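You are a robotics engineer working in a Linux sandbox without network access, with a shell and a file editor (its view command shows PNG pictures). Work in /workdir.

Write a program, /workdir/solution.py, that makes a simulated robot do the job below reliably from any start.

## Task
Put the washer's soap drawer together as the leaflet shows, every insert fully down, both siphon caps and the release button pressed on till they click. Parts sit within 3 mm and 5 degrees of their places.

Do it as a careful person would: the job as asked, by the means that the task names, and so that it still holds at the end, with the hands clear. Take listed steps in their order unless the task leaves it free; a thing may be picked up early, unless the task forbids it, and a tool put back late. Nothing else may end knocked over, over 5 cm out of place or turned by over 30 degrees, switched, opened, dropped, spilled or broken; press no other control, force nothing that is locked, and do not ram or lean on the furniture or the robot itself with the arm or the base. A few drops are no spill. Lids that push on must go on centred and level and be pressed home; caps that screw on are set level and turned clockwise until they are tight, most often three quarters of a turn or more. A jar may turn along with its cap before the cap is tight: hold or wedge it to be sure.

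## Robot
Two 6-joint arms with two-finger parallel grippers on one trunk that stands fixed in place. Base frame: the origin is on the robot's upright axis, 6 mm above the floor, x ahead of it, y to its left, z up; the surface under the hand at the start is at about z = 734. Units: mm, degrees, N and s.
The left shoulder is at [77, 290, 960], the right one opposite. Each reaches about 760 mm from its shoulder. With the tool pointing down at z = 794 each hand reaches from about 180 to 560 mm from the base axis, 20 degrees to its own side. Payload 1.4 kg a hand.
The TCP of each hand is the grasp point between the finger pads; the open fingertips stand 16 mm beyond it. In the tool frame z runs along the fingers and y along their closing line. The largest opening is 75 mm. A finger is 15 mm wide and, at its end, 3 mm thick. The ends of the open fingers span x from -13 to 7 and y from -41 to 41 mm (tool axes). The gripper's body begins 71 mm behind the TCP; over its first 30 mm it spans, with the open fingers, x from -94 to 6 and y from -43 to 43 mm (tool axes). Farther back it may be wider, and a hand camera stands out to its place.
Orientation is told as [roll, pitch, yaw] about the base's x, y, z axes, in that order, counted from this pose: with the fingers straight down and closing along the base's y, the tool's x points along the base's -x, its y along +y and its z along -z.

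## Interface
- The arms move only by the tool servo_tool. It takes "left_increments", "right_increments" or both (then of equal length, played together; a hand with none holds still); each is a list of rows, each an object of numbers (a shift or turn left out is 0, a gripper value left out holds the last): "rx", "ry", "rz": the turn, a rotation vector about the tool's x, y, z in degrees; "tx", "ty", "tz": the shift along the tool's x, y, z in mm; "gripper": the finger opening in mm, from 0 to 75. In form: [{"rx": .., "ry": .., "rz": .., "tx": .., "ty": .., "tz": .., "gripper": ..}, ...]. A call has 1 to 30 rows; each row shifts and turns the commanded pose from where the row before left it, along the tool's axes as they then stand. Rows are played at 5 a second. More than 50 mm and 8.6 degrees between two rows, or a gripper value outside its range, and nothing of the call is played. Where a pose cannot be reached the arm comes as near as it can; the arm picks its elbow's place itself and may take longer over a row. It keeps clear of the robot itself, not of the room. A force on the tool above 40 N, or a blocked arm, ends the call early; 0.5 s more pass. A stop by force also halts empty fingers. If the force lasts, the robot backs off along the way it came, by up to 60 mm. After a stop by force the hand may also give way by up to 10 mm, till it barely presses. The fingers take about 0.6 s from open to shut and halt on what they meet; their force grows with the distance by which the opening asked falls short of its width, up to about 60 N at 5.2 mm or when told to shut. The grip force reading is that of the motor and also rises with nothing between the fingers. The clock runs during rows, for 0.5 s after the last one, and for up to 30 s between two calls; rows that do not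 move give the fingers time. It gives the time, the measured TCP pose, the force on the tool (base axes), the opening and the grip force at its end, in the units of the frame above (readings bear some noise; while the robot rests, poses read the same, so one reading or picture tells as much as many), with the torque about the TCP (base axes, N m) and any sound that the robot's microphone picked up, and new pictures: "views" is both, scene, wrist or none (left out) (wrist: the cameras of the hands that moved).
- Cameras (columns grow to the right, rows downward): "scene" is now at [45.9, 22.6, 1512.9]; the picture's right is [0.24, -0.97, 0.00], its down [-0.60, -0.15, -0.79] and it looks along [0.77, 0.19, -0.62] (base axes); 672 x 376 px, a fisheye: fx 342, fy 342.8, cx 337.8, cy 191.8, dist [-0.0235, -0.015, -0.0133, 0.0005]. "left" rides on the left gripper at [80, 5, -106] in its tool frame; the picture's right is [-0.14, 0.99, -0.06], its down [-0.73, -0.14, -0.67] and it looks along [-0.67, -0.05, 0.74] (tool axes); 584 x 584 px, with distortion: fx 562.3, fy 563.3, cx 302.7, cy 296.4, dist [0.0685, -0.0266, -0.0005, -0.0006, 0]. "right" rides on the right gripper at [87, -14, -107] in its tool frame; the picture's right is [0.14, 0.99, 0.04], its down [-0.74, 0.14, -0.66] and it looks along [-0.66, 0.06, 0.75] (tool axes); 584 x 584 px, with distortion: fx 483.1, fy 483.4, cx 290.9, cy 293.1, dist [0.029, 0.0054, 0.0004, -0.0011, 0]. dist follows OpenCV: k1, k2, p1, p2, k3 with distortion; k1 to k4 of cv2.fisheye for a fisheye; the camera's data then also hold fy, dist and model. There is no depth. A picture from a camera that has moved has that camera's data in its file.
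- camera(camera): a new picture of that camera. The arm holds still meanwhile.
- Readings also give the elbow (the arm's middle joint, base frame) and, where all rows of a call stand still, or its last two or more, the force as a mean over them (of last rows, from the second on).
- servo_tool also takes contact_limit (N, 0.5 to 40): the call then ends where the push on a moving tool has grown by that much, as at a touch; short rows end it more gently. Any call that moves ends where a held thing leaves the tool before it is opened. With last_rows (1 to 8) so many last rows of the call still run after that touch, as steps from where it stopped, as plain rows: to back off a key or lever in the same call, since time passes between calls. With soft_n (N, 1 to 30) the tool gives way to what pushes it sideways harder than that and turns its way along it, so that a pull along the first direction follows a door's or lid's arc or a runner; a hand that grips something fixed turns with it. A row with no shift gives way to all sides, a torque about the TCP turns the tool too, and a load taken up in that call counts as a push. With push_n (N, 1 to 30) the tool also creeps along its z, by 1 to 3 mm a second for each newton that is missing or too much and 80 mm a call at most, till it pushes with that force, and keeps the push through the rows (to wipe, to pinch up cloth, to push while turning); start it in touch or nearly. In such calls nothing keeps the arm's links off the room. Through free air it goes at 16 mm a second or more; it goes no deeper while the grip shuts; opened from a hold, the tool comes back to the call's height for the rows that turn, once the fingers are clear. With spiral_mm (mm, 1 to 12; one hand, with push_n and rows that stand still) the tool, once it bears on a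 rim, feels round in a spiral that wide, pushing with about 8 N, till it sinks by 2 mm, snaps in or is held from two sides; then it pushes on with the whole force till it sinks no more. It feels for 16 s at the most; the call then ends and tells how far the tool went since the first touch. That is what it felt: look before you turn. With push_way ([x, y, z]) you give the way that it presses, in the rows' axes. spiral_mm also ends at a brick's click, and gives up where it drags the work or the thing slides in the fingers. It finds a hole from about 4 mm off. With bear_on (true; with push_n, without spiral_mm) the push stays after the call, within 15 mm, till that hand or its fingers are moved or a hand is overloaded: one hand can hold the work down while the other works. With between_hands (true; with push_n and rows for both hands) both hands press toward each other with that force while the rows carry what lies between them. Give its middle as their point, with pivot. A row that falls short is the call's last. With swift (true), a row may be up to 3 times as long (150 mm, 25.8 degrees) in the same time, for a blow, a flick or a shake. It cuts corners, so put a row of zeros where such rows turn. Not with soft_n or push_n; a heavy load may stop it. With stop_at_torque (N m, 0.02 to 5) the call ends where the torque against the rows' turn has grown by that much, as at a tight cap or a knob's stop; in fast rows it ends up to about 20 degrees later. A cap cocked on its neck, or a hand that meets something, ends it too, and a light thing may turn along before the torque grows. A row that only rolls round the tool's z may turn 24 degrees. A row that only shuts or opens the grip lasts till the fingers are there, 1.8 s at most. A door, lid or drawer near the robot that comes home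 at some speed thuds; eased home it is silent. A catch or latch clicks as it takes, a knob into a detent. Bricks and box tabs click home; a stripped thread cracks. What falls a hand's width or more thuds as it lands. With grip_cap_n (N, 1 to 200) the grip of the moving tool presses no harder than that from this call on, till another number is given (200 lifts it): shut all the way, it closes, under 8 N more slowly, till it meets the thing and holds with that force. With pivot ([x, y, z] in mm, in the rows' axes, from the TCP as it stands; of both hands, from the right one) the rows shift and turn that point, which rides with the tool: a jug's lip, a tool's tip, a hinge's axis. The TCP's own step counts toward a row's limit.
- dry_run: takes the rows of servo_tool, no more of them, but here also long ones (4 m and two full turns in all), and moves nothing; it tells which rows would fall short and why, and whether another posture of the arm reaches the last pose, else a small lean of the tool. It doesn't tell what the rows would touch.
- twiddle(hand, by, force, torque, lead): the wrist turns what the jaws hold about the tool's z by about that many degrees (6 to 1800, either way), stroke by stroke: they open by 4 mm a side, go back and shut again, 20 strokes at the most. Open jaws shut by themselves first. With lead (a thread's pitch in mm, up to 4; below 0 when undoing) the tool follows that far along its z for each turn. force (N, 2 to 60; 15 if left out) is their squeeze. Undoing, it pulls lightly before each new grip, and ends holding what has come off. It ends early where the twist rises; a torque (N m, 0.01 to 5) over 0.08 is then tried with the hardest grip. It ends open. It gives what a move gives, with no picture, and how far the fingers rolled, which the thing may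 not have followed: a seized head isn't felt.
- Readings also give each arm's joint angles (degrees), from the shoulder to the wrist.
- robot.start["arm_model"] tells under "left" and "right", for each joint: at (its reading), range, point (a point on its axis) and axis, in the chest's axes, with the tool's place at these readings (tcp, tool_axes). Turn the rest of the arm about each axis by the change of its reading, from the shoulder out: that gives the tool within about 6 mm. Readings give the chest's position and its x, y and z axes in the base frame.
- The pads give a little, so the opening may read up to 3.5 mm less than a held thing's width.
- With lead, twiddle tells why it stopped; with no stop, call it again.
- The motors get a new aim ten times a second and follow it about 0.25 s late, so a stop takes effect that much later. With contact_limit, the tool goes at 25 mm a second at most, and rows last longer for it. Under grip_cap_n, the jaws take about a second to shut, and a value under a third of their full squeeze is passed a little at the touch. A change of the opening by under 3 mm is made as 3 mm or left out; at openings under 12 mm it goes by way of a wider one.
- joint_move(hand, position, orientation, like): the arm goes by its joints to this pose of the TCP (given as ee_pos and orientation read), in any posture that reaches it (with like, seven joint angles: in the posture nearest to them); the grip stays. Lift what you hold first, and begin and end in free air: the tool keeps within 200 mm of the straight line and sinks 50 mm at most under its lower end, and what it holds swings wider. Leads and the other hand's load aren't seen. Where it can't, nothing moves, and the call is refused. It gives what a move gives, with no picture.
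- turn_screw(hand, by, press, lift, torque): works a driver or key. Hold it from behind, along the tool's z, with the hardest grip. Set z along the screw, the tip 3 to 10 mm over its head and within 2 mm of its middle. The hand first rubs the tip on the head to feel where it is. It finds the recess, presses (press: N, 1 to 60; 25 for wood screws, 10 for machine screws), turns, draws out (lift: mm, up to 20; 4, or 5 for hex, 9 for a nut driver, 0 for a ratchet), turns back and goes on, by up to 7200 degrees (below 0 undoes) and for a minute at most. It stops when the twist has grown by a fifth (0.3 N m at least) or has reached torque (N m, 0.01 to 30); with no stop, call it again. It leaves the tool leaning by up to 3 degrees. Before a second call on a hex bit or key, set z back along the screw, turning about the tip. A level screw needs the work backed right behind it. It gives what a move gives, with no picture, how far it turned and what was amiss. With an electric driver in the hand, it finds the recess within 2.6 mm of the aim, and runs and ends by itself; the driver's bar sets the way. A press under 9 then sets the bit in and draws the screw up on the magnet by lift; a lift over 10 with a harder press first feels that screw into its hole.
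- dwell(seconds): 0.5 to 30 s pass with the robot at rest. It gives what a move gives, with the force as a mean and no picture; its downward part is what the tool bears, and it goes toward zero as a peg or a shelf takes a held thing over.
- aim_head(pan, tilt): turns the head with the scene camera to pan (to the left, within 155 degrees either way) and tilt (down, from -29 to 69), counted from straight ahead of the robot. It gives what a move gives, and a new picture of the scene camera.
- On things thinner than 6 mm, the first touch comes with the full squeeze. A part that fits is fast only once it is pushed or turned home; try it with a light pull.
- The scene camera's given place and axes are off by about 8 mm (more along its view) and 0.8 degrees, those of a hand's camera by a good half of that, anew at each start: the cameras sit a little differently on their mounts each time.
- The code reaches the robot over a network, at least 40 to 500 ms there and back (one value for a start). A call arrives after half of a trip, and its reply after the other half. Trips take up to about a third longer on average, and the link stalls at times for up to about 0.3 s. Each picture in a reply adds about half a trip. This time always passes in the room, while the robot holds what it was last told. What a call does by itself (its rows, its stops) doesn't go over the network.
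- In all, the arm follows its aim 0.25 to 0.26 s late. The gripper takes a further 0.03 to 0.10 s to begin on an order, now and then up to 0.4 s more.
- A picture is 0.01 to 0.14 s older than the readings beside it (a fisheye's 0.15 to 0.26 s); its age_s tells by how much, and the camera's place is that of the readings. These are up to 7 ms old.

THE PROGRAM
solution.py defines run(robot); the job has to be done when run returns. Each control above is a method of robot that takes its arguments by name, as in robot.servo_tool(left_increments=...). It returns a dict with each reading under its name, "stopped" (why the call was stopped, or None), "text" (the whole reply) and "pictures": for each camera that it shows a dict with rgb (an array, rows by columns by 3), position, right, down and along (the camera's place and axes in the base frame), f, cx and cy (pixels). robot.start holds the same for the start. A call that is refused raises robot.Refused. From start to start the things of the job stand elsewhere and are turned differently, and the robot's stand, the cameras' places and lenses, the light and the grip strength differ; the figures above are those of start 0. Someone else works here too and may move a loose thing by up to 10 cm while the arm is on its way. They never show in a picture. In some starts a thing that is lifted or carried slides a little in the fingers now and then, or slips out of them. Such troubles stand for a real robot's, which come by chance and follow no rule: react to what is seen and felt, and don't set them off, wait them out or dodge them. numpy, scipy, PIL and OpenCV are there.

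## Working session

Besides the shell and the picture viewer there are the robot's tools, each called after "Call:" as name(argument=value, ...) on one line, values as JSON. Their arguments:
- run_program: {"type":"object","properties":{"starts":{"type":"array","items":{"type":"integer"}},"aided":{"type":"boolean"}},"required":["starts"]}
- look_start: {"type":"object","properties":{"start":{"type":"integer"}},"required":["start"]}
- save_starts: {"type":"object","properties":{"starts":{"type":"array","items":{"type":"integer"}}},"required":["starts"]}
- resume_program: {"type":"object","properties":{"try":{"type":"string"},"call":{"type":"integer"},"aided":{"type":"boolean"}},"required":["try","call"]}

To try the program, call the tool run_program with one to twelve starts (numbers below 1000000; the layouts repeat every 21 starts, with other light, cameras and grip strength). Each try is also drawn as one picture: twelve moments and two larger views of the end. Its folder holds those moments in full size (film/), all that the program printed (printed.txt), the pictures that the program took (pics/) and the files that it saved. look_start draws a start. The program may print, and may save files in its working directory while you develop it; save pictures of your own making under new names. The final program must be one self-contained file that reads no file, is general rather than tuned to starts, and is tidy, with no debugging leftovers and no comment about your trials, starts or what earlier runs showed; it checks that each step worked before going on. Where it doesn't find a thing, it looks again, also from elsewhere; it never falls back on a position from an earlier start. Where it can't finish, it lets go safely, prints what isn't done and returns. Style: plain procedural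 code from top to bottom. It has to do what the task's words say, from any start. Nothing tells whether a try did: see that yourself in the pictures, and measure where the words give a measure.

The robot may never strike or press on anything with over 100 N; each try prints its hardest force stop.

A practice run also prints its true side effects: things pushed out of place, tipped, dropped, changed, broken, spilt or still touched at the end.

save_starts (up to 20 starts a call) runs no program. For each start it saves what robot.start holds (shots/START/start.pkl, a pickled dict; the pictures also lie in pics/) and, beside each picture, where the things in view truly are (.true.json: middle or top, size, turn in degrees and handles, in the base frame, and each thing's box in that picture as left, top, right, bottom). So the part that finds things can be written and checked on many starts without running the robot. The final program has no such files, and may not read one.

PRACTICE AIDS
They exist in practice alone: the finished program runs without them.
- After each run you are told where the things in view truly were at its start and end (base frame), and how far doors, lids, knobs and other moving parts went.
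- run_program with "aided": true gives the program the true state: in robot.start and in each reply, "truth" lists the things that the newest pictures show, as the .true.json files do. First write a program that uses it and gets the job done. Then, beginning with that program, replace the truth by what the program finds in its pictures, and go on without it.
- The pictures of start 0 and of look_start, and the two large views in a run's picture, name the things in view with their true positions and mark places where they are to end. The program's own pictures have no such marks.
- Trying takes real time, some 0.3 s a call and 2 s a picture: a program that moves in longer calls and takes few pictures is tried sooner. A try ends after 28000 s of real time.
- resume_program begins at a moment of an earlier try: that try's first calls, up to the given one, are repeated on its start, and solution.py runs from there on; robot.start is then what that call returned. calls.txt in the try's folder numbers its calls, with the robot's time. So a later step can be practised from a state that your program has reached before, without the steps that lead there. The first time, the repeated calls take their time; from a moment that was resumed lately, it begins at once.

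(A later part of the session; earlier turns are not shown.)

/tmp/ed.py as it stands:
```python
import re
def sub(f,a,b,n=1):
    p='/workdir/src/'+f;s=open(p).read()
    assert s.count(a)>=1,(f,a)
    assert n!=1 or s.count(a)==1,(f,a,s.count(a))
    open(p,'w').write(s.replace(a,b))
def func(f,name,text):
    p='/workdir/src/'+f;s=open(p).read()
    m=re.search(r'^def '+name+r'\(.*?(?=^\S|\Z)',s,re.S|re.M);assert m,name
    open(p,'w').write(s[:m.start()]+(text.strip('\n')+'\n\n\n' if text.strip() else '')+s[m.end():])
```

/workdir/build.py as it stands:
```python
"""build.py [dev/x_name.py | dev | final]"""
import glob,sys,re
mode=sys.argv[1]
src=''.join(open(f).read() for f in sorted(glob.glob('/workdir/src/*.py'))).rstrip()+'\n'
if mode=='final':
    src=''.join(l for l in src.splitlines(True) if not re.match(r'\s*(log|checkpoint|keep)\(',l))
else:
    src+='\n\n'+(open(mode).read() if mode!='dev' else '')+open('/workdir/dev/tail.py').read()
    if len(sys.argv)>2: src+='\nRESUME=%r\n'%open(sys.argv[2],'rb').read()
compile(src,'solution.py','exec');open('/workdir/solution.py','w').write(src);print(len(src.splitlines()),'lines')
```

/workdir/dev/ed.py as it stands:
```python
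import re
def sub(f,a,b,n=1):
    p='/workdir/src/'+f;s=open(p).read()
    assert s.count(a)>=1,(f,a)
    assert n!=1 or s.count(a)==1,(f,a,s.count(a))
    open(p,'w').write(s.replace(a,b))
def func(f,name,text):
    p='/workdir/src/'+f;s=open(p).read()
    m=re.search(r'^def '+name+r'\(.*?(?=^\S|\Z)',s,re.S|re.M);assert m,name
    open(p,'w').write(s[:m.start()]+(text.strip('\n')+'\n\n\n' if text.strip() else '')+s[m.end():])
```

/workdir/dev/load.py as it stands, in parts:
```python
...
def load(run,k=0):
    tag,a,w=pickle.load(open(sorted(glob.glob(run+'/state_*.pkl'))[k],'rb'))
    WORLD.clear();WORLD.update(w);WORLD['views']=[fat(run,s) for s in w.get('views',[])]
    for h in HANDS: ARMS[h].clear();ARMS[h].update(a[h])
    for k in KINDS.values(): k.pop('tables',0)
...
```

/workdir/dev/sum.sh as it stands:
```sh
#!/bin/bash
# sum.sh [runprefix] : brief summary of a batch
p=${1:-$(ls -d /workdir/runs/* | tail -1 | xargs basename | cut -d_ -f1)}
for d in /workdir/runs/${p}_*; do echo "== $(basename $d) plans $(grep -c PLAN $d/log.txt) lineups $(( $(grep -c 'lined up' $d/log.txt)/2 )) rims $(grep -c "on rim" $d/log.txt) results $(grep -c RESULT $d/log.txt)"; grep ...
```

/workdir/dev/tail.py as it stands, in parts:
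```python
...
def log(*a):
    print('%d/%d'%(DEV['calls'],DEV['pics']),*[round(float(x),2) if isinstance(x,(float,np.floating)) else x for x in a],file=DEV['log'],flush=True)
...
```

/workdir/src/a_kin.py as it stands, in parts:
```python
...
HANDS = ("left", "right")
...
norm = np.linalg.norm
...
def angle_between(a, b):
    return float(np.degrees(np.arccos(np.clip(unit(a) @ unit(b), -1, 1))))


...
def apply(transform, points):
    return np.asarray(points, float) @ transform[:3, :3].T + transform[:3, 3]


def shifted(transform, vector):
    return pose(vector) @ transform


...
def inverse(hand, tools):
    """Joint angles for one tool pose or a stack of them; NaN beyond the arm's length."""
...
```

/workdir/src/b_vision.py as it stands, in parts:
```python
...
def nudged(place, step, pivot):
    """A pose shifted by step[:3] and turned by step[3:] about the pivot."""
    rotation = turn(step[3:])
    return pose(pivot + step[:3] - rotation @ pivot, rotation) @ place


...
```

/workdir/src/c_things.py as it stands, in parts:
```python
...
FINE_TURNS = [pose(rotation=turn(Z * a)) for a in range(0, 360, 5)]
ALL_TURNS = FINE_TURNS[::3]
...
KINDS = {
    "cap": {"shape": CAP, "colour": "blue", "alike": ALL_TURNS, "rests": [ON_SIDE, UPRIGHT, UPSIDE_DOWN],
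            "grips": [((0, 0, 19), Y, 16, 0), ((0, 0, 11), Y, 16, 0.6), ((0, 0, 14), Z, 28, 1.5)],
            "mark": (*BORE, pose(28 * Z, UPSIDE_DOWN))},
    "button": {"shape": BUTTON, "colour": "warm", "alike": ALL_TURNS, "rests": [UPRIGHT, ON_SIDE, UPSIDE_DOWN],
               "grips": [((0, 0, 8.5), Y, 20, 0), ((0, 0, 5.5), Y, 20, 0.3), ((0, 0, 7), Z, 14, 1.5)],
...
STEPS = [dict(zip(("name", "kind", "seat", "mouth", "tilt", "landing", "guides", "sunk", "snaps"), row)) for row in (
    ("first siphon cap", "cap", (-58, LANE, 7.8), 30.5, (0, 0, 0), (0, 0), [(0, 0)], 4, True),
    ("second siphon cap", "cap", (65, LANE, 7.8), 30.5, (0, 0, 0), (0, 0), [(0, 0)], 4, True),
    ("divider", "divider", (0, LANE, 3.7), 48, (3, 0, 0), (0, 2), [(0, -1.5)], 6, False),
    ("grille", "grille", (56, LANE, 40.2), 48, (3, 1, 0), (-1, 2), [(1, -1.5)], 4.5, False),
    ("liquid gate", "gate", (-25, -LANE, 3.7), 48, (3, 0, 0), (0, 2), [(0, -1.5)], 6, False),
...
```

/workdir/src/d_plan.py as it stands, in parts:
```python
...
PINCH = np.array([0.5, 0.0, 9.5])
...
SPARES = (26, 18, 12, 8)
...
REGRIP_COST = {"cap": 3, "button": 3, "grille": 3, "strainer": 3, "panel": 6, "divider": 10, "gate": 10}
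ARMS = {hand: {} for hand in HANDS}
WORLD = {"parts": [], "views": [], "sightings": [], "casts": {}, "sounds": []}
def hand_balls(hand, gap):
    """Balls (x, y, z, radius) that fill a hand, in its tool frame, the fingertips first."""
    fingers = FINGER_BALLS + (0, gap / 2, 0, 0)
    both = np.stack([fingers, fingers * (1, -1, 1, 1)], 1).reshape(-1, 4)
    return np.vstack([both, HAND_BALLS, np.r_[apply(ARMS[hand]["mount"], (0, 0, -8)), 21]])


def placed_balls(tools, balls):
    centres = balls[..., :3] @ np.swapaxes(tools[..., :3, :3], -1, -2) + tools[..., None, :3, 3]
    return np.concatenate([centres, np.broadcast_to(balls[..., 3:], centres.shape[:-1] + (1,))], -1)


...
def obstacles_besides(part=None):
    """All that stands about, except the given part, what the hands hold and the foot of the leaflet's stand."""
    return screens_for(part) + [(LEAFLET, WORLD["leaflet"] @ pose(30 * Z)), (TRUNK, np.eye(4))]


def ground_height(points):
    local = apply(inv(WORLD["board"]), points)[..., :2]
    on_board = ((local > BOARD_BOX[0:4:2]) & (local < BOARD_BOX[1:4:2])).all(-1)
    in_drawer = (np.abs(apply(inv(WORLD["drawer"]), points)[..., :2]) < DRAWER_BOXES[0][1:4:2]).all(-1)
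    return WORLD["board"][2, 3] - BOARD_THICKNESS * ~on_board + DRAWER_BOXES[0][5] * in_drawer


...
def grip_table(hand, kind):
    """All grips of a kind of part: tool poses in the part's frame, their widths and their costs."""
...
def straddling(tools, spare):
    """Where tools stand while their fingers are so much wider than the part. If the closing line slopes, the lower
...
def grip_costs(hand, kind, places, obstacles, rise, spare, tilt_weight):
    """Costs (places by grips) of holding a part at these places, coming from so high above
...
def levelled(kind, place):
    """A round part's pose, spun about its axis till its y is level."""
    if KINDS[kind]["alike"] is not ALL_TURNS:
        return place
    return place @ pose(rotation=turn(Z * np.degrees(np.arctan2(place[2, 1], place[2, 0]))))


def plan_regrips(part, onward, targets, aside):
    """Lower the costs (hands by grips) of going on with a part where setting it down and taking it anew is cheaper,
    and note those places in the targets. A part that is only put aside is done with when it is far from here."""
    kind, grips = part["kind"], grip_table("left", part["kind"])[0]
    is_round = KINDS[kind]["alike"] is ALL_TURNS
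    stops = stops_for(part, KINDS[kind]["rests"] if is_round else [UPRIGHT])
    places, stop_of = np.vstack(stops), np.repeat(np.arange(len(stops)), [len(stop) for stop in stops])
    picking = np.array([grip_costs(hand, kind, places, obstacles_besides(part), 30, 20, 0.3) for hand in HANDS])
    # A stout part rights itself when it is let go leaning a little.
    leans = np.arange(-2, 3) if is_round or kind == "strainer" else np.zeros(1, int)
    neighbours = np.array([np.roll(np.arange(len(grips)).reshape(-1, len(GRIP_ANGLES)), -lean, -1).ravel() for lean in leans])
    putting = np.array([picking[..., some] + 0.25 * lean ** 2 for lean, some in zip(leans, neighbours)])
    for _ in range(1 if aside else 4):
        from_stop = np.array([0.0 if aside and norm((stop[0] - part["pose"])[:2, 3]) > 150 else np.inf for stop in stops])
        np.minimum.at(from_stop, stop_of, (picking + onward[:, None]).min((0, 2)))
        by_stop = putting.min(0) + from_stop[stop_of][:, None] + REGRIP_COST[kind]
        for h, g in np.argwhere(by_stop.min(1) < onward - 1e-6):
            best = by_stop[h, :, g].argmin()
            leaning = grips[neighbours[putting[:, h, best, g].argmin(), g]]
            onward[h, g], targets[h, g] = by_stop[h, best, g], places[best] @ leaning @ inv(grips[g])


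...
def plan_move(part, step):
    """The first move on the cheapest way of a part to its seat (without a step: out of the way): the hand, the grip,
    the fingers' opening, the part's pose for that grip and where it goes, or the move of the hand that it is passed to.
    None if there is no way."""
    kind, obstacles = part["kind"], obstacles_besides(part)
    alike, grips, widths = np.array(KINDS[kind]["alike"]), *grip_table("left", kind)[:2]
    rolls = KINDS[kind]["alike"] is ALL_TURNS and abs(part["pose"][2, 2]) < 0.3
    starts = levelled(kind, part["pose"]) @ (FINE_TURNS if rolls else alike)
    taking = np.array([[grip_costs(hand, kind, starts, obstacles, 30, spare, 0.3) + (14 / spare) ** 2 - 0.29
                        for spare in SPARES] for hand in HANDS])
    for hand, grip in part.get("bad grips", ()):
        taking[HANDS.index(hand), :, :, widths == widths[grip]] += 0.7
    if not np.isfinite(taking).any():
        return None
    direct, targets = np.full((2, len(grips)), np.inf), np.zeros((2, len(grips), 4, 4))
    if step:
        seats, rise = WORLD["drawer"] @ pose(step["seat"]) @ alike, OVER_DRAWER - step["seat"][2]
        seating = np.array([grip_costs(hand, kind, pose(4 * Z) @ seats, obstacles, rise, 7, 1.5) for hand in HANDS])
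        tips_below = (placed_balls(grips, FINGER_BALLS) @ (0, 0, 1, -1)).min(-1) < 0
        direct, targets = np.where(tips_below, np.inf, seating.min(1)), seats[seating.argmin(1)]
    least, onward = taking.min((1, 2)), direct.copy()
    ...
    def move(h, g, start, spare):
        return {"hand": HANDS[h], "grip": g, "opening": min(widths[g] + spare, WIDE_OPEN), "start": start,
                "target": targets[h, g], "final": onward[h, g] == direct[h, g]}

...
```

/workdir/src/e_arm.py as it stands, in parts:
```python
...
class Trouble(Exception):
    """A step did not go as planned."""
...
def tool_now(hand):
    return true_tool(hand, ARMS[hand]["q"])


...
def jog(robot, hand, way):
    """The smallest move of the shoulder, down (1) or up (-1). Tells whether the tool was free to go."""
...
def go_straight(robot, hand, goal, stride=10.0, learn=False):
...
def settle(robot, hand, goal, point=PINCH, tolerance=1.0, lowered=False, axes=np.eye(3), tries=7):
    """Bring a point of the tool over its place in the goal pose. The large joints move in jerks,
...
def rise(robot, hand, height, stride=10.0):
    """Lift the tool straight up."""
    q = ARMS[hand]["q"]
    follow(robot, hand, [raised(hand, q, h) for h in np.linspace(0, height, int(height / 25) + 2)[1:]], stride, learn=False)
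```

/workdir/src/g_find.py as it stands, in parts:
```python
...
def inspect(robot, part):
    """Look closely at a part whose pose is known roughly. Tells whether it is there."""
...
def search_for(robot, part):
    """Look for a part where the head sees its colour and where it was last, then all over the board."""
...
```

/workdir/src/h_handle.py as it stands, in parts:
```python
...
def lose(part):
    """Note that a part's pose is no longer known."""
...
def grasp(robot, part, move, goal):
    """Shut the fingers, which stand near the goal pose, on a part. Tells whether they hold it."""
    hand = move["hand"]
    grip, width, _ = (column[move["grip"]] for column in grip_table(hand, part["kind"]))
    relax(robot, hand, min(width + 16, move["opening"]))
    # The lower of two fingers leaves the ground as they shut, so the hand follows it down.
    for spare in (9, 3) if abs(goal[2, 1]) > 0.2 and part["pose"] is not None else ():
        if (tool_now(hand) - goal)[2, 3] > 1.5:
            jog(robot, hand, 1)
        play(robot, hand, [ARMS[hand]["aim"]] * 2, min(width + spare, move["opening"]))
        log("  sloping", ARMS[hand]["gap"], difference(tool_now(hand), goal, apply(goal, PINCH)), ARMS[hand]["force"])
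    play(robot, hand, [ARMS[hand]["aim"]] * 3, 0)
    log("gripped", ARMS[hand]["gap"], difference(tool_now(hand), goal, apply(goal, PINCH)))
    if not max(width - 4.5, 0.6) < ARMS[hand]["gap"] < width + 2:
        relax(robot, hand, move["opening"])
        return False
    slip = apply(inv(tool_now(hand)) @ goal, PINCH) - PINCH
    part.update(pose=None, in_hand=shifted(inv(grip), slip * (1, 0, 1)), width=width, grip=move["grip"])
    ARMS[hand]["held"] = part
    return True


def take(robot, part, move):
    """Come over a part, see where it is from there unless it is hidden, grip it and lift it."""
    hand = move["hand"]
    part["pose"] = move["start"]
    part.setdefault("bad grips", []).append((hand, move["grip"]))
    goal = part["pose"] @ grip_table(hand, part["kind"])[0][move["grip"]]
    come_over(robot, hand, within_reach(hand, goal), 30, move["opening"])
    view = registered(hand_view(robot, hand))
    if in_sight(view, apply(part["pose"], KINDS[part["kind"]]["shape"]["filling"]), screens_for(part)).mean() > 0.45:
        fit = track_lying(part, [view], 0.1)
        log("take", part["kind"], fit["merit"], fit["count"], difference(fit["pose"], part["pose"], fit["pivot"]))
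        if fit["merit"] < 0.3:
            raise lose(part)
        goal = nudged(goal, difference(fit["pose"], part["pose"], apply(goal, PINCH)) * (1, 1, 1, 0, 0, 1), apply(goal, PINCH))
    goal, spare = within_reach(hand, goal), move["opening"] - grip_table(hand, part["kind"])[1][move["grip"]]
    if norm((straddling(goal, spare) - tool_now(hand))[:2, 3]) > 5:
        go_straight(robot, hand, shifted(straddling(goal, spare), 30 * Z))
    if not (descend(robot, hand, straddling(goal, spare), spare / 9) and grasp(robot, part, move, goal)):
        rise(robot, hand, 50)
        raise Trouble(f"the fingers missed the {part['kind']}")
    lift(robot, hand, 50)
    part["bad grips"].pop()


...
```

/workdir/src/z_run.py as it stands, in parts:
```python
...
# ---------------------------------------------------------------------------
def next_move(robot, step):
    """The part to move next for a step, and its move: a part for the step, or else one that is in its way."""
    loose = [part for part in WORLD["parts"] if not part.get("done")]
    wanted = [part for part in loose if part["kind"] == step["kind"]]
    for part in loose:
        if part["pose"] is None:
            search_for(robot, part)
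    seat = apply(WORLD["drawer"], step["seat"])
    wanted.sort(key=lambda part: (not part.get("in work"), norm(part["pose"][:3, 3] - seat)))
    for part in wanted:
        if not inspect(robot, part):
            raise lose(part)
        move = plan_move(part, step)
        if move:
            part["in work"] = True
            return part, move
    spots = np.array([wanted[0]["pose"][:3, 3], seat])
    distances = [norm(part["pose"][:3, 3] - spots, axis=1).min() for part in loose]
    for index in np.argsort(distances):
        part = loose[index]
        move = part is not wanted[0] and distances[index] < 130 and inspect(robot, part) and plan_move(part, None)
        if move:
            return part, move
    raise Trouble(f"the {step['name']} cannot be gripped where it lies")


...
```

```bash
cd /workdir && rm -rf /tmp/src_bak7 && cp -r src /tmp/src_bak7 && cat > /tmp/e.py <<'EOF'
exec(open('/workdir/dev/ed.py').read())
sub('d_plan.py','''    rolls = KINDS[kind]["alike"] is ALL_TURNS and abs(part["pose"][2, 2]) < 0.3
    starts = levelled(kind, part["pose"]) @ (FINE_TURNS if rolls else alike)
    taking = np.array([[grip_costs(hand, kind, starts, obstacles, 30, spare, 0.3) + (14 / spare) ** 2 - 0.29
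                        for spare in SPARES] for hand in HANDS])
    for hand, grip in part.get("bad grips", ()):
        taking[HANDS.index(hand), :, :, widths == widths[grip]] += 0.7
    if not''','''    starts, taking = plan_taking(part)
    if not''')
sub('d_plan.py','''def plan_regrips(''','''def plan_taking(part):
    """Poses in which a part may be thought to lie, and the costs (hands by spares by poses by grips) of taking it so.
    A rolling part that is hard to get at may be taken askew, as the fingers turn it when they shut."""
    kind, place, widths = part["kind"], levelled(part["kind"], part["pose"]), grip_table("left", part["kind"])[1]
    rolls = KINDS[kind]["alike"] is ALL_TURNS and abs(place[2, 2]) < 0.3
    middle, starts, costs = apply(place, KINDS[kind]["shape"]["middle"]), [], []
    for skew in (0, -14, 14, -28, 28) if rolls else (0,):
        reluctance = abs(skew) / 3.5
        if all(reluctance + 2 < some.min() for some in costs):
            starts.append(nudged(place, np.r_[0, 0, 0, skew * Z], middle) @ (FINE_TURNS if rolls else KINDS[kind]["alike"]))
            costs.append(np.array([[grip_costs(hand, kind, starts[-1], obstacles_besides(part), 30, spare, 0.3) + reluctance
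                                    + (14 / max(spare - reluctance, 1)) ** 2 - 0.29 for spare in SPARES] for hand in HANDS]))
    costs = np.concatenate(costs, 2)
    for hand, grip in part.get("bad grips", ()):
        costs[HANDS.index(hand), :, :, widths == widths[grip]] += 0.7
    return np.vstack(starts), costs


def plan_regrips(''')
sub('h_handle.py','''    part["pose"] = move["start"]
    part.setdefault("bad grips", []).append((hand, move["grip"]))
    goal = part["pose"] @ grip''','''    part.setdefault("bad grips", []).append((hand, move["grip"]))
    goal = move["start"] @ grip''')
func('h_handle.py','descend','''
def jog_level(robot, hand, goal, tolerance=3.0):
    """Jog the fingers to the height that they have in the goal pose, as far as they are free to go. Gives their miss."""
    for jogs_left in range(3, -1, -1):
        miss = apply(tool_now(hand) - goal, PINCH)
        if -2.5 < miss[2] < tolerance or not jogs_left or not jog(robot, hand, np.sign(miss[2])):
            break
    return miss


def descend(robot, hand, goal, tolerance):
    """Lower the open fingers round a part, anew if one comes down on top of it. Tells whether they got there."""
    tips = placed_balls(goal, hand_balls(hand, ARMS[hand]["gap"]))
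    floor, aim = max((ground_height(tips[:, :3]) - tips @ (0, 0, 1, -1)).max(), 0), goal
    for _ in range(3):
        settle(robot, hand, goal, tolerance=tolerance)
        go_straight(robot, hand, aim, 8)
        miss = jog_level(robot, hand, goal)
        log("  descend", miss, floor)
        if miss[2] < floor + 5.5:
            settle(robot, hand, goal, tolerance=1.3, tries=4)
            return True
        rise(robot, hand, 20)
        aim = shifted(aim, miss * (-0.7, -0.7, 0))
    return False
''')
EOF
python /tmp/e.py; grep -h "gripped" runs/02[2-7]*/log.txt | awk '{print}' | python -c "
import sys,re,numpy as np
A=[]
for l in sys.stdin:
    v=[float(x) for x in re.findall(r'-?\d+\.\d*',l.split('gripped')[1])];A.append(v)
A=np.array(A);print(len(A))
for lo,hi in ((-9,-2),(-2,0),(0,2),(2,3),(3,4),(4,5),(5,6),(6,8),(8,12),(12,50)):
    s=(A[:,3]>=lo)&(A[:,3]<hi);print(lo,hi,s.sum(),(A[s,0]<0.6).sum(),np.sort(A[s,0]).round() if lo>=4 else '')
"
```

```text
Traceback (most recent call last):
  File "<string>", line 6, in <module>
    A=np.array(A);print(len(A))
ValueError: setting an array element with a sequence. The requested array has an inhomogeneous shape after 1 dimensions. The detected shape was (435,) + inhomogeneous part.
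```

```bash
cd /workdir && grep -h " gripped [0-9]" runs/02[2-7]*/log.txt | python -c "
import sys,re,numpy as np
A=[]
for l in sys.stdin:
    v=[float(x) for x in re.findall(r'-?\d+\.\d*',l.split('gripped')[1])];A.append(v)
A=np.array(A);print(len(A))
for lo,hi in ((-9,-2),(-2,0),(0,2),(2,3),(3,4),(4,5),(5,6),(6,8),(8,12),(12,50)):
    s=(A[:,3]>=lo)&(A[:,3]<hi);print(lo,hi,s.sum(),(A[s,0]<0.6).sum(),np.sort(A[s,0]).round() if lo>=4 else '')
"
```

```text
385
-9 -2 11 0 
-2 0 136 2 
0 2 123 4 
2 3 39 1 
3 4 30 1 
4 5 16 1 [ 0. 11. 14. 14. 14. 14. 14. 14. 14. 14. 14. 15. 15. 15. 15. 15.]
5 6 12 0 [ 3. 14. 14. 14. 14. 14. 14. 14. 15. 15. 15. 27.]
6 8 5 0 [14. 14. 14. 27. 53.]
8 12 8 2 [ 0.  0.  2. 14. 14. 14. 14. 14.]
12 50 4 3 [0. 0. 0. 2.]
```

```bash
cd /workdir && cat > /tmp/e.py <<'EOF'
exec(open('/workdir/dev/ed.py').read())
sub('h_handle.py','''    # The lower of two fingers leaves''','''    if part["pose"] is not None:
        jog_level(robot, hand, straddling(goal, ARMS[hand]["gap"] - width), 3.7)
    # The lower of two fingers leaves''')
func('z_run.py','next_move','''
def is_in_the_way(other, part, step):
    """Whether a part could be brought to its seat if the other were not there."""
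    place, other["pose"] = other["pose"], None
    move = plan_move(part, step)
    other["pose"] = place
    return move is not None


def next_move(robot, step):
    """The part to move next for a step, and its move: a part for the step, or else one that is in its way."""
    loose = [part for part in WORLD["parts"] if not part.get("done")]
    wanted = [part for part in loose if part["kind"] == step["kind"]]
    for part in loose:
        if part["pose"] is None:
            search_for(robot, part)
    seat = apply(WORLD["drawer"], step["seat"])
    wanted.sort(key=lambda part: (not part.get("in work"), norm(part["pose"][:3, 3] - seat)))
    for part in wanted:
        if not inspect(robot, part):
            raise lose(part)
        move = plan_move(part, step)
        if move:
            part["in work"] = True
            return part, move
    spots = np.array([wanted[0]["pose"][:3, 3], seat])
    near = [(norm(part["pose"][:3, 3] - spots, axis=1).min(), part) for part in loose if part is not wanted[0]]
    culprits = ([part for distance, part in near if distance < 250 and is_in_the_way(part, wanted[0], step)]
                or [part for distance, part in near if distance < 80])
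    for part in sorted(culprits, key=lambda culprit: REGRIP_COST[culprit["kind"]]):
        move = inspect(robot, part) and plan_move(part, None)
        if move:
            return part, move
    raise Trouble(f"the {step['name']} cannot be gripped where it lies")
''')
EOF
python /tmp/e.py; cat > dev/p3.py <<'EOF'
exec(open('/workdir/dev/load.py').read())
import time
for run,k in (('027_start251',4),('027_start251',0),('024_start225',3),('027_start239',0),('027_start256',0)):
    load('/workdir/runs/'+run,k)
    for part in [p for p in WORLD['parts'] if p['kind']=='cap' and not p.get('done')]:
        t=time.time();m=plan_move(part,STEPS[1])
        T=m['start']@grip_table(m['hand'],'cap')[0][m['grip']]
        print(run,'%.1fs'%(time.time()-t),m['hand'],m['opening'],'skew %.0f'%angle_between(m['start'][:3,2],part['pose'][:3,2]),'tilt %.0f slope %.2f'%(angle_between(T[:3,2],-Z),T[2,1]),inverse(m['hand'],T),m['start'][:3,3],m['target'][:3,3],m['passed_on'] is not None)
EOF
python dev/p3.py
```

```text
  plan cost 22.65
027_start251 4.1s left 42.0 skew 28 tilt 48 slope 0.50 [-12.7  76.9  44.2  19.6 -31.  -74.1] [697.6  82.7 745.7] [330.8   3.2 738. ] False
  plan cost 11.34
027_start251 3.8s right 42.0 skew 0 tilt 22 slope 0.17 [  3.9  63.5  57.   38.9  -8.5 -48.7] [ 631.1 -268.   758. ] [347.  152.1 745.8] False
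  plan cost 22.45
027_start251 3.9s left 42.0 skew 28 tilt 52 slope 0.50 [-12.3  77.1  45.8  15.7 -35.2 -72.4] [697.3  82.4 746. ] [329.   -1.7 737.9] False
  plan cost 31.81
024_start225 5.4s right 36.0 skew 14 tilt 45 slope 0.00 [  6.6  69.4  59.6   8.  -14.9 -15.4] [ 688.4 -274.2  735.5] [ 347.  -152.1  735.5] True
  plan cost 10.66
027_start239 4.0s right 42.0 skew 0 tilt 5 slope 0.09 [ -32.1   57.    67.5   50.8   -1.7 -105.2] [ 497.5 -552.1  765.5] [ 347.  -152.1  752.6] False
  plan cost 16.3
027_start239 4.1s right 42.0 skew 0 tilt 35 slope -0.57 [ 8.8 73.2 48.  25.1 11.4 99.4] [ 707.8 -189.9  752.4] [ 347.  -152.1  752.6] False
  plan cost 12.73
027_start256 4.6s left 42.0 skew 0 tilt 52 slope 0.50 [  0.6  74.3  47.1  34.9 -48.  -98.6] [670.  186.7 752.5] [340.  136.7 732.5] False
  plan cost 18.21
027_start256 4.1s right 42.0 skew 0 tilt 45 slope -0.00 [ 10.   56.   83.9  -3.5 -12.5 -12.7] [ 638.  -227.3  760.4] [ 330.  -216.2  742.1] False
```

```bash
cd /workdir && python build.py dev/x_a.py && cat dev/x_a.py
```

```text
2194 lines
ONLY=None
def resume(robot,tag):
    for a in ARMS.values(): a.setdefault('mend',(np.zeros(3),np.zeros(6)))
    names=[s['name'] for s in STEPS]
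    for n in ONLY or range(names.index(tag),8): do_step(robot,STEPS[n])
```

Call:
run_program(starts=[272,293,269,267,260,277], aided=true)

```text
start 272: the program ran to its end; ended at 831 s after 491 calls; force stops 0; side effects: none; picture: runs/028_start272/film.png
truly, at the start (base frame, mm): grey divider middle [468.0, 116.0, 786.0], turned 101.0 degrees; green liquid gate middle [560.0, 136.0, 786.0], turned 92.0 degrees; yellow strainer middle [382.0, -417.0, 780.0], turned 126.0 degrees; blue grille middle [549.0, -414.0, 767.0], turned 105.0 degrees; front panel middle [563.0, 199.0, 788.0], turned -81.0 degrees; blue siphon cap middle [615.0, -258.0, 763.0], turned 131.0 degrees; orange release button middle [395.0, -220.0, 750.0], turned 180.0 degrees; soap drawer middle [488.0, -98.0, 779.0], turned -88.0 degrees; drawer work board middle [527.0, -85.0, 756.0], turned -88.0 degrees
truly, at the end (base frame, mm): yellow strainer middle [461.0, -172.0, 790.0], turned 92.0 degrees; blue grille middle [519.0, -141.0, 807.0], turned -88.0 degrees; front panel middle [484.0, 34.0, 789.0], turned -88.0 degrees; blue siphon cap middle [515.0, -28.0, 777.0], turned -99.0 degrees
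The soap drawer is put together.
calls 491 pics 106 sim 830 real 1051 wait 842 mem 550

start 293: the program ran to its end; ended at 839 s after 512 calls; force stops 0; side effects: none; picture: runs/028_start293/film.png
truly, at the start (base frame, mm): grey divider middle [468.0, 116.0, 783.0], turned 101.0 degrees; green liquid gate middle [560.0, 136.0, 783.0], turned 92.0 degrees; yellow strainer middle [382.0, -417.0, 777.0], turned 126.0 degrees; blue grille middle [549.0, -414.0, 764.0], turned 105.0 degrees; front panel middle [563.0, 199.0, 785.0], turned -81.0 degrees; blue siphon cap middle [691.0, 96.0, 748.0], turned -148.0 degrees; blue siphon cap middle [615.0, -258.0, 760.0], turned 131.0 degrees; orange release button middle [395.0, -220.0, 747.0], turned 180.0 degrees; soap drawer middle [488.0, -98.0, 776.0], turned -88.0 degrees; drawer work board middle [527.0, -85.0, 753.0], turned -88.0 degrees
truly, at the end (base frame, mm): grey divider middle [517.0, -86.0, 787.0], turned 92.0 degrees; green liquid gate middle [457.0, -63.0, 787.0], turned 92.0 degrees; yellow strainer middle [461.0, -173.0, 787.0], turned 92.0 degrees; blue grille middle [518.0, -142.0, 804.0], turned -88.0 degrees; front panel middle [484.0, 33.0, 786.0], turned -88.0 degrees; blue siphon cap middle [515.0, -28.0, 774.0], turned 128.0 degrees; orange release button middle [491.0, -215.0, 795.0], turned 70.0 degrees
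The soap drawer is put together.
calls 512 pics 112 sim 839 real 1056 wait 851 mem 550

start 269: the program ran to its end; ended at 827 s after 487 calls; force stops 0; side effects: none; picture: runs/028_start269/film.png
truly, at the start (base frame, mm): grey divider middle [444.0, 116.0, 780.0], turned 93.0 degrees; green liquid gate middle [565.0, 148.0, 780.0], turned 95.0 degrees; blue grille middle [604.0, -393.0, 760.0], turned 167.0 degrees; front panel middle [445.0, 175.0, 782.0], turned -64.0 degrees; blue siphon cap middle [516.0, 98.0, 757.0], turned 101.0 degrees; orange release button middle [502.0, -445.0, 744.0], turned 19.0 degrees; soap drawer middle [507.0, -90.0, 773.0], turned -85.0 degrees; drawer work board middle [546.0, -75.0, 750.0], turned -85.0 degrees
truly, at the end (base frame, mm): yellow strainer middle [484.0, -166.0, 784.0], turned -85.0 degrees; blue grille middle [540.0, -132.0, 800.0], turned -85.0 degrees; front panel middle [494.0, 41.0, 783.0], turned -85.0 degrees; blue siphon cap middle [529.0, -19.0, 771.0], turned -148.0 degrees
The soap drawer is put together.
calls 487 pics 111 sim 827 real 1042 wait 817 mem 550

start 267: the program ran to its end; ended at 872 s after 464 calls; force stops 0; side effects: none; picture: runs/028_start267/film.png
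truly, at the start (base frame, mm): grey divider middle [475.0, 225.0, 778.0], turned 76.0 degrees; green liquid gate middle [601.0, 181.0, 778.0], turned 77.0 degrees; yellow strainer middle [436.0, -226.0, 778.0], turned 50.0 degrees; blue grille middle [682.0, -334.0, 757.0], turned 1.0 degrees; front panel middle [556.0, 324.0, 780.0], turned 88.0 degrees; blue siphon cap middle [684.0, -280.0, 743.0], turned -3.0 degrees; orange release button middle [504.0, -384.0, 742.0], turned -30.0 degrees; soap drawer middle [511.0, -28.0, 771.0], turned -90.0 degrees; drawer work board middle [551.0, -16.0, 748.0], turned -90.0 degrees
truly, at the end (base frame, mm): grey divider middle [541.0, -17.0, 782.0], turned 90.0 degrees; green liquid gate middle [482.0, 8.0, 782.0], turned 90.0 degrees; yellow strainer middle [482.0, -102.0, 782.0], turned 90.0 degrees; blue grille middle [541.0, -72.0, 799.0], turned 90.0 degrees; front panel middle [511.0, 104.0, 781.0], turned -90.0 degrees; blue siphon cap middle [541.0, 41.0, 769.0], turned 131.0 degrees
The soap drawer is put together.
calls 464 pics 101 sim 872 real 1052 wait 834 mem 549

start 260: the program ran to its end; ended at 1071 s after 607 calls; force stops 0; side effects: none; picture: runs/028_start260/film.png
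truly, at the start (base frame, mm): green liquid gate middle [620.0, 56.0, 774.0], turned 75.0 degrees; yellow strainer middle [416.0, -393.0, 774.0], turned 28.0 degrees; blue grille middle [603.0, -509.0, 754.0], turned -6.0 degrees; front panel middle [594.0, 153.0, 776.0], turned 61.0 degrees; blue siphon cap middle [527.0, -531.0, 751.0], turned -179.0 degrees; orange release button middle [415.0, -452.0, 750.0], turned 21.0 degrees
truly, at the end (base frame, mm): grey divider middle [546.0, -182.0, 778.0], turned -97.0 degrees; green liquid gate middle [490.0, -151.0, 778.0], turned 84.0 degrees; yellow strainer middle [478.0, -260.0, 778.0], turned 83.0 degrees; blue grille middle [539.0, -238.0, 794.0], turned 83.0 degrees; front panel middle [530.0, -59.0, 777.0], turned -97.0 degrees; orange release button middle [502.0, -306.0, 786.0], turned -108.0 degrees; soap drawer middle [515.0, -190.0, 767.0], turned -97.0 degrees
The soap drawer is put together.
calls 607 pics 130 sim 1071 real 1275 wait 1048 mem 550

start 277: the program ran to its end; ended at 853 s after 501 calls; force stops 0; side effects: none; picture: runs/028_start277/film.png
truly, at the start (base frame, mm): grey divider middle [482.0, 218.0, 783.0], turned 96.0 degrees; green liquid gate middle [572.0, 171.0, 783.0], turned 78.0 degrees; yellow strainer middle [409.0, -362.0, 783.0], turned 179.0 degrees; blue grille middle [500.0, -276.0, 764.0], turned 2.0 degrees; front panel middle [494.0, 264.0, 785.0], turned 101.0 degrees; blue siphon cap middle [661.0, 224.0, 760.0], turned 101.0 degrees; blue siphon cap middle [646.0, -205.0, 754.0], turned 8.0 degrees; orange release button middle [359.0, -307.0, 750.0], turned 92.0 degrees; soap drawer middle [484.0, -35.0, 776.0],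 turned -96.0 degrees; drawer work board middle [525.0, -28.0, 753.0], turned -96.0 degrees
truly, at the end (base frame, mm): grey divider middle [514.0, -27.0, 787.0], turned 84.0 degrees; green liquid gate middle [459.0, 3.0, 787.0], turned 85.0 degrees; yellow strainer middle [448.0, -106.0, 787.0], turned -96.0 degrees; blue grille middle [508.0, -83.0, 804.0], turned 85.0 degrees; front panel middle [497.0, 96.0, 786.0], turned -96.0 degrees; blue siphon cap middle [520.0, 30.0, 774.0], turned -58.0 degrees; orange release button middle [472.0, -152.0, 795.0], turned 51.0 degrees
The soap drawer is put together.
calls 501 pics 107 sim 853 real 1046 wait 835 mem 550
```

```bash
cd /workdir && bash dev/sum.sh; cat dev/tail.py; cat build.py
```

```text
== 028_start260 plans 13 lineups 10 rims 15 results 8
== 028_start267 plans 12 lineups 8 rims 5 results 8
== 028_start269 plans 12 lineups 9 rims 9 results 8
== 028_start272 plans 12 lineups 8 rims 9 results 8
51/15 TROUBLE the fingers missed the cap
== 028_start277 plans 14 lineups 8 rims 6 results 8
== 028_start293 plans 11 lineups 9 rims 11 results 8

import pickle,time,faulthandler,traceback,zlib
np.set_printoptions(precision=1,suppress=True,linewidth=200)
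RESUME=None;DEV={'calls':0,'pics':0,'t':0,'replies':[],'kept':[],'wait':0}
def log(*a):
    print('%d/%d'%(DEV['calls'],DEV['pics']),*[round(float(x),2) if isinstance(x,(float,np.floating)) else x for x in a],file=DEV['log'],flush=True)
def slim(x):
    if isinstance(x,dict) and 'gx' in x:
        return {k:(('z',zlib.compress(v.tobytes()),v.shape) if k=='range' else v) for k,v in x.items() if k not in('gx','gy','rgb','maps','blur','colours','ballot')}
    if isinstance(x,(list,tuple)): return type(x)(slim(y) for y in x)
    return x
def keep(tag,*a):
    DEV['kept'].append(pickle.loads(pickle.dumps((tag,DEV['calls'])+tuple(slim(x) for x in a))))
def checkpoint(tag):
    log('checkpoint',tag)
    pickle.dump((tag,ARMS,{k:slim(v) for k,v in WORLD.items()}),open('state_%04d.pkl'%DEV['calls'],'wb'))
_make_view=make_view
def make_view(picture):
    return dict(_make_view(picture),pic=picture.get('pic',0))
class Proxy:
    def __init__(s,r): s.r=r;s.start=r.start;s.Refused=r.Refused
    def __getattr__(s,name):
        def call(**kw):
            faulthandler.dump_traceback_later(400,exit=True,file=DEV['log'])
            if DEV['calls']>3500 or time.time()-DEV['t0']>3600: raise SystemError('budget')
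            t=time.time();DEV['calls']+=1;r=getattr(s.r,name)(**kw);DEV['wait']+=time.time()-t
            for p in r.get('pictures',{}).values(): DEV['pics']+=1;p['pic']=DEV['pics']
            DEV['t']=r.get('time_s',DEV['t'])
            DEV['replies'].append((name,{h:ARMS[h].get('aim') for h in HANDS},[k for k in kw],{k:v for k,v in r.items() if k not in('pictures',)}))
            snd=[l for l in r.get('text','').splitlines() if 'sound' in l.lower() or 'heard' in l.lower()]
            if r.get('stopped') or snd: log('!!',r.get('stopped'),snd)
            return r
        return call
_run=run
def run(robot):
    DEV.update(log=open('log.txt','w'),t0=time.time())
    faulthandler.dump_traceback_later(400,exit=True,file=DEV['log'])
    try:
        if RESUME:
            tag,a,w=pickle.loads(RESUME);w['views']=[];WORLD.update(w)
            for h in HANDS: ARMS[h].update(a[h])
            resume(Proxy(robot),tag)
        else: _run(Proxy(robot))
    except Exception: print(traceback.format_exc()[-900:])
    finally:
        faulthandler.cancel_dump_traceback_later()
        pickle.dump(DEV['replies'],open('replies.pkl','wb'));pickle.dump(DEV['kept'],open('kept.pkl','wb'))
        print('calls %d pics %d sim %.0f real %.0f wait %.0f mem %d'%(DEV['calls'],DEV['pics'],DEV['t'],time.time()-DEV['t0'],DEV['wait'],__import__('resource').getrusage(0).ru_maxrss/1000))
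"""build.py [dev/x_name.py | dev | final]"""
import glob,sys,re
mode=sys.argv[1]
src=''.join(open(f).read() for f in sorted(glob.glob('/workdir/src/*.py'))).rstrip()+'\n'
if mode=='final':
    src=''.join(l for l in src.splitlines(True) if not re.match(r'\s*(log|checkpoint|keep)\(',l))
else:
    src+='\n\n'+(open(mode).read() if mode!='dev' else '')+open('/workdir/dev/tail.py').read()
    if len(sys.argv)>2: src+='\nRESUME=%r\n'%open(sys.argv[2],'rb').read()
compile(src,'solution.py','exec');open('/workdir/solution.py','w').write(src);print(len(src.splitlines()),'lines')
```

```bash
cd /workdir && cat src/b_vision.py
```

```text
# ---------------------------------------------------------------------------
# Seeing: fitting the edges of a known shape to pictures
# ---------------------------------------------------------------------------
FAR = 9999.0


def inside(shape, points):
    """Which points, given in the shape's own frame, lie in its material."""
    p = points[..., None, :]
    boxes, rounds = shape["boxes"], shape["rounds"]
    in_box = ((p > boxes[:, ::2]) & (p < boxes[:, 1::2])).all(-1).any(-1)
    in_round = ((norm(p[..., :2] - rounds[:, :2], axis=-1) < rounds[:, 2])
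                & (p[..., 2] > rounds[:, 3]) & (p[..., 2] < rounds[:, 4])).any(-1)
    return in_box | in_round


def make_shape(boxes=(), rounds=(), rings=(), spacing=2.0, bevel=0.0):
    """A shape of boxes (x0, x1, y0, y1, z0, z1) and upright cylinders (x, y, radius, z0, z1),
    with points and directions along its edges. Rings (radius, z) are the mouths of bores.
    Rounded edges are seen further in by up to the bevel."""
    shape = {"boxes": np.array(boxes, float).reshape(-1, 6), "rounds": np.array(rounds, float).reshape(-1, 5)}
    points, tangents = [], []
    for box in shape["boxes"].reshape(-1, 3, 2):
        for along in range(3):
            a, b = (along + 1) % 3, (along + 2) % 3
            length = box[along, 1] - box[along, 0]
            count = max(2, int(length / spacing))
            for u in box[a]:
                for v in box[b]:
                    line = np.zeros((count, 3))
                    line[:, along] = box[along, 0] + (np.arange(count) + 1) * length / (count + 1)
                    line[:, a], line[:, b] = u, v
                    filled = sum(inside(shape, line + 0.05 * (i * np.eye(3)[a] + j * np.eye(3)[b])).astype(int)
                                 for i in (-1, 1) for j in (-1, 1))
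                    points += list(line[filled % 2 == 1])
                    tangents += [np.eye(3)[along]] * int((filled % 2 == 1).sum())
    circles = [(x, y, r, z) for x, y, r, *ends in rounds for z in ends] + [(0, 0, r, z) for r, z in rings]
    for x, y, r, z in circles:
        for a in np.linspace(0, 2 * np.pi, max(12, int(2 * np.pi * r / spacing)), endpoint=False):
            points.append((x + r * np.cos(a), y + r * np.sin(a), z))
            tangents.append((-np.sin(a), np.cos(a), 0))
    low, high = np.min(points, 0), np.max(points, 0)
    cloud = np.random.default_rng(0).uniform(low, high, (400, 3))
    ways = np.array(list(np.ndindex(3, 3, 3))) - 1.0
    inward = unit(inside(shape, np.array(points)[:, None] + 0.1 * ways) @ ways)
    return dict(shape, points=np.array(points), tangents=np.array(tangents), insets=bevel * inward,
                middle=(low + high) / 2, size=high - low, filling=cloud[inside(shape, cloud)][:60])


def blocked(shape, eye, points, grow=-0.08):
    """Which sight lines from the eye to the points pass through the shape (all in its own frame)."""
    rays = points - eye
    rays = np.where(np.abs(rays) < 1e-9, 1e-9, rays)[:, None]
    boxes, rounds = shape["boxes"], shape["rounds"]
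    a, b = (boxes[:, ::2] - grow - eye) / rays, (boxes[:, 1::2] + grow - eye) / rays
    enter, leave = np.minimum(a, b).max(-1), np.maximum(a, b).min(-1)
    hit = (np.maximum(enter, 0) < np.minimum(leave, 1)).any(-1)
    if len(rounds):
        offset = eye[:2] - rounds[:, :2]
        square = (rays[..., :2] ** 2).sum(-1)
        middle = -(rays[..., :2] * offset).sum(-1) / square
        half = np.sqrt(np.maximum(middle ** 2 - ((offset ** 2).sum(-1) - (rounds[:, 2] + grow) ** 2) / square, 0))
        a, b = (rounds[:, 3] - grow - eye[2]) / rays[..., 2], (rounds[:, 4] + grow - eye[2]) / rays[..., 2]
        enter = np.maximum(middle - half, np.minimum(a, b))
        leave = np.minimum(middle + half, np.maximum(a, b))
        hit |= (np.maximum(enter, 0) < np.minimum(leave, 1)).any(-1)
    return hit


def outline(shape, eye):
    """The edge points of a shape, and their directions, that an eye in the shape's frame sees."""
    points, tangents = [shape["points"]], [shape["tangents"]]
    for x, y, r, z0, z1 in shape["rounds"]:
        towards = np.arctan2(eye[1] - y, eye[0] - x)
        spread = np.arccos(min(1, r / max(np.hypot(eye[0] - x, eye[1] - y), 1e-6)))
        heights = np.linspace(z0, z1, int((z1 - z0) / 1.5) + 2)[1:-1]
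        for a in (towards - spread, towards + spread):
            points.append(np.outer(heights, Z) + (x + r * np.cos(a), y + r * np.sin(a), 0))
            tangents.append(np.tile(Z, (len(heights), 1)))
    points, tangents = np.vstack(points), np.vstack(tangents)
    seen = ~blocked(shape, eye, points)
    across = unit(np.cross(shape["points"] - eye, shape["tangents"]))
    square_on = np.abs((unit(shape["insets"]) * across).sum(1, keepdims=True))
    points[:len(across)] += shape["insets"] * np.minimum(np.abs(square_on - 0.7) / 0.3, 1)
    return points[seen], tangents[seen]


def make_view(picture):
    """A picture with its lens, its pose, its contrast gradients and how far each pixel can see."""
    axes = np.array([picture["right"], picture["down"], picture["along"]], float).T
    smooth = cv2.GaussianBlur(picture["rgb"].astype(np.float32), (0, 0), 0.9)
    level = cv2.GaussianBlur(smooth.mean(-1), (0, 0), 6)[..., None] + 15
    return {"pose": pose(picture["position"], Rotation.from_matrix(axes).as_matrix()),
            "focal": np.array([picture["f"], picture.get("fy", picture["f"])]),
            "centre": np.array([picture["cx"], picture["cy"]]),
            "dist": np.array(picture.get("dist", np.zeros(5)), float),
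            "fisheye": picture.get("model") == "fisheye",
            "rgb": (smooth + 0.5).astype(np.uint8),
            "gx": cv2.Sobel(smooth, -1, 1, 0, scale=1 / 8) / level,
            "gy": cv2.Sobel(smooth, -1, 0, 1, scale=1 / 8) / level,
            "range": np.pad(np.full(np.subtract(level.shape[:2], 6), FAR, np.float32), 3)}


def project(view, points):
    local = (np.asarray(points, float) - view["pose"][:3, 3]) @ view["pose"][:3, :3]
    flat = local[..., :2] / np.maximum(local[..., 2:], 1.0)
    r2 = (flat ** 2).sum(-1, keepdims=True) + 1e-12
    k = view["dist"]
    if view["fisheye"]:
        t = np.arctan(np.sqrt(r2))
        flat = flat * t * (1 + t ** 2 * (k[0] + t ** 2 * (k[1] + t ** 2 * (k[2] + t ** 2 * k[3])))) / np.sqrt(r2)
    else:
        r2 = np.minimum(r2, 1.2)
        skew = 2 * np.clip(flat, -1, 1) @ k[[3, 2]]
        flat = flat * (1 + r2 * (k[0] + r2 * (k[1] + r2 * k[4])) + skew[..., None]) + r2 * k[[3, 2]]
    return flat * view["focal"] + view["centre"]


def sight_lines(view, pixels):
    flat = (np.array(pixels, float).reshape(-1, 1, 2) - view["centre"]) / view["focal"]
    undistort = cv2.fisheye.undistortPoints if view["fisheye"] else cv2.undistortPoints
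    flat = undistort(flat, np.eye(3), view["dist"]).reshape(-1, 2)
    return unit(np.c_[flat, np.ones(len(flat))] @ view["pose"][:3, :3].T)


def at_height(view, pixels, height):
    lines, eye = sight_lines(view, pixels), view["pose"][:3, 3]
    return eye + lines * (height - eye[2]) / np.minimum(lines[:, 2:], -1e-3)


def pick_pixels(image, pixels):
    """Nearest-pixel values; beyond the picture those of its border."""
    columns = np.clip(pixels[..., 0] + 0.5, 0, image.shape[1] - 1).astype(int)
    rows = np.clip(pixels[..., 1] + 0.5, 0, image.shape[0] - 1).astype(int)
    return image[rows, columns]


def in_sight(view, points, screens=()):
    """Which points show in the picture, clear of the arms and of the screens (shape, pose)."""
    seen = pick_pixels(view["range"], project(view, points)) > norm(points - view["pose"][:3, 3], axis=-1)
    for shape, place in screens:
        back = inv(place)
        seen &= ~blocked(shape, apply(back, view["pose"][:3, 3]), apply(back, points), 0.3)
    return seen


def edge_normals(view, points, tangents):
    """Pixels of edge points, the edges' normals there, and which edges are not seen end on."""
    pixels = project(view, points)
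    along = project(view, points + 0.5 * tangents) - pixels
    broad = np.abs((unit(points - view["pose"][:3, 3]) * tangents).sum(-1)) < 0.97
    return pixels, unit(along)[:, ::-1] * (1, -1), broad


def clearness(across, along):
    """How clearly the gradients across and along a line show it as an edge, from 0 to 1."""
    clear = np.maximum(across - 0.8 * along - 0.002, 0)
    return clear / (clear + 0.012)


def edge_strength(gx, gy, nx, ny):
    return clearness(np.sqrt(((gx * nx + gy * ny) ** 2).mean(-1)), np.sqrt(((gx * ny - gy * nx) ** 2).mean(-1)))


def match_edges(view, shape, place, reach, screens=()):
    """For each visible edge point, the best picture edge within reach (pixels) across it."""
    own, tangents = outline(shape, apply(inv(place), view["pose"][:3, 3]))
    points = apply(place, own)
    pixels, normals, broad = edge_normals(view, points, tangents @ place[:3, :3].T)
    keep = broad & in_sight(view, points, screens)
    own, pixels, normals = own[keep], pixels[keep], normals[keep]
    if not len(own):
        return own, pixels, normals, np.zeros(0), np.zeros(0)
    steps = np.arange(-np.ceil(2 * reach) - 2, np.ceil(2 * reach) + 3)
    grid = (pixels[:, None] + steps[:, None] * normals[:, None]).astype(np.float32)
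    aside = (1.5 * normals[:, None, ::-1] * (1, -1)).astype(np.float32)
    gx, gy = (sum(cv2.remap(view[g], grid + s * aside, None, cv2.INTER_LINEAR) for s in (-1, 0, 1)) / 3
              for g in ("gx", "gy"))
    profile = edge_strength(gx, gy, normals[:, None, :1], normals[:, None, 1:])
    before, here, after = profile[:, :-2], profile[:, 1:-1], profile[:, 2:]
    merit = here * ((here >= before) & (here > after)) * np.exp(-0.5 * (steps[1:-1] / reach) ** 2)
    best = np.arange(len(own)), merit.argmax(1)
    bend = np.minimum(before[best] - 2 * here[best] + after[best], -1e-6)
    offset = steps[1:-1][best[1]] + np.clip(0.5 * (before[best] - after[best]) / bend, -0.5, 0.5)
    return own, pixels + offset[:, None] * normals, normals, here[best] * (merit[best] > 0.02), offset


def nudged(place, step, pivot):
    """A pose shifted by step[:3] and turned by step[3:] about the pivot."""
    rotation = turn(step[3:])
    return pose(pivot + step[:3] - rotation @ pivot, rotation) @ place


def difference(place, other, pivot):
    """The step that nudges the other pose onto this one."""
    change = place @ inv(other)
    return np.r_[apply(change, pivot) - pivot, turn_vector(change)]


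def trust(spreads, axes=np.eye(3)):
    """Information matrix for spreads of shift and turn along the given axes."""
    both = np.kron(np.eye(2), axes)
    return both @ np.diag(1.0 / np.square(np.asarray(spreads, float))) @ both.T


def fit_edges(views, shape, place, belief, reaches=(5, 3, 2, 1.5, 1.5), screens=(), expected=None, pivot=None):
    """Move a shape till its edges lie on those of the pictures, held to the expected pose by the belief.
    Gives the pose, the share of its visible edges that the pictures confirm, their number,
    and the information that they give about the pose."""
    expected = place if expected is None else expected
    pivot = apply(expected, shape["points"].mean(0)) if pivot is None else pivot
    information = np.zeros((6, 6))
    for reach in reaches:
        matches = [match_edges(view, shape, place, reach, screens) for view in views]
        for _ in range(3):
            information, pull = np.zeros((6, 6)), -belief @ difference(place, expected, pivot)
            for view, (own, found, normals, strength, _) in zip(views, matches):
                points = apply(place, own)
                pixels = project(view, points)
                slope = np.stack([((project(view, points + 0.1 * e) - pixels) * normals).sum(1) * 10
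                                  for e in np.eye(3)], 1)
                slope = np.c_[slope, np.radians(np.cross(points - pivot, slope))]
                miss = ((found - pixels) * normals).sum(1)
                weight = 0.5 * strength / (1 + (miss / (0.7 * reach)) ** 2) ** 2
                information += slope.T @ (slope * weight[:, None])
                pull += slope.T @ (weight * miss)
            place = nudged(place, np.linalg.solve(information + belief, pull), pivot)
    checks = [match_edges(view, shape, place, 1.5, screens)[3:] for view in views]
    agreement = np.concatenate([strength * np.exp(-0.5 * (offset / 1.2) ** 2) for strength, offset in checks])
    return {"pose": place, "score": agreement.sum() / (len(agreement) + 5), "count": len(agreement),
            "information": information, "pivot": pivot}


def edge_maps(view, blur):
    """Edge strength for eight directions, smeared over about so many pixels, above the local average."""
    if view.get("blur") != blur:
        gx, gy, free = view["gx"], view["gy"], view["range"] == FAR
        xx, xy, yy = (cv2.transform(product, np.full((1, 3), 1 / 3)) for product in (gx * gx, gx * gy, gy * gy))
        across = [np.sqrt(np.abs(c * c * xx + 2 * c * s * xy + s * s * yy))
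                  for c, s in (turn(Z * 22.5 * i)[:2, 0].tolist() for i in range(8))]
        spot, maps = cv2.getStructuringElement(cv2.MORPH_ELLIPSE, (2 * (blur // 2) + 1,) * 2), []
        for i in range(8):
            wide = cv2.GaussianBlur(cv2.dilate(clearness(across[i], across[i - 4]) * free, spot), (0, 0), 0.5 * blur)
            maps.append((120 * (wide - 0.5 * cv2.blur(wide, (41, 41))) * free).astype(np.int8))
        view.update(blur=blur, maps=np.stack(maps, -1))
    return view["maps"]


def score_shifts(view, shape, place, shifts, blur, most=150):
    """How well a shape's edges agree with a picture for each of many shifts of its pose."""
    own, tangents = outline(shape, apply(inv(place), view["pose"][:3, 3]))
    some = np.linspace(0, len(own) - 1, min(most, len(own))).astype(int)
    points = apply(place, own[some])
    _, normals, broad = edge_normals(view, points, tangents[some] @ place[:3, :3].T)
    bins = np.round(np.arctan2(normals[broad, 1], normals[broad, 0]) * 8 / np.pi).astype(int) % 8
    maps = edge_maps(view, blur)
    pixels = project(view, points[broad] + shifts[:, None])
    pixels = np.clip(pixels + 0.5, 0, (maps.shape[1] - 1, maps.shape[0] - 1)).astype(int)
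    return maps[pixels[..., 1], pixels[..., 0], bins].sum(1) / (120 * max(len(bins), 1))


def shift_grid(radius, step, first=X, second=Y):
    line = np.arange(-int(radius / step), int(radius / step) + 1) * step
    a, b = (g.ravel() for g in np.meshgrid(line, line))
    near = np.hypot(a, b) <= radius + 1e-6
    return np.outer(a[near], first) + np.outer(b[near], second)
```

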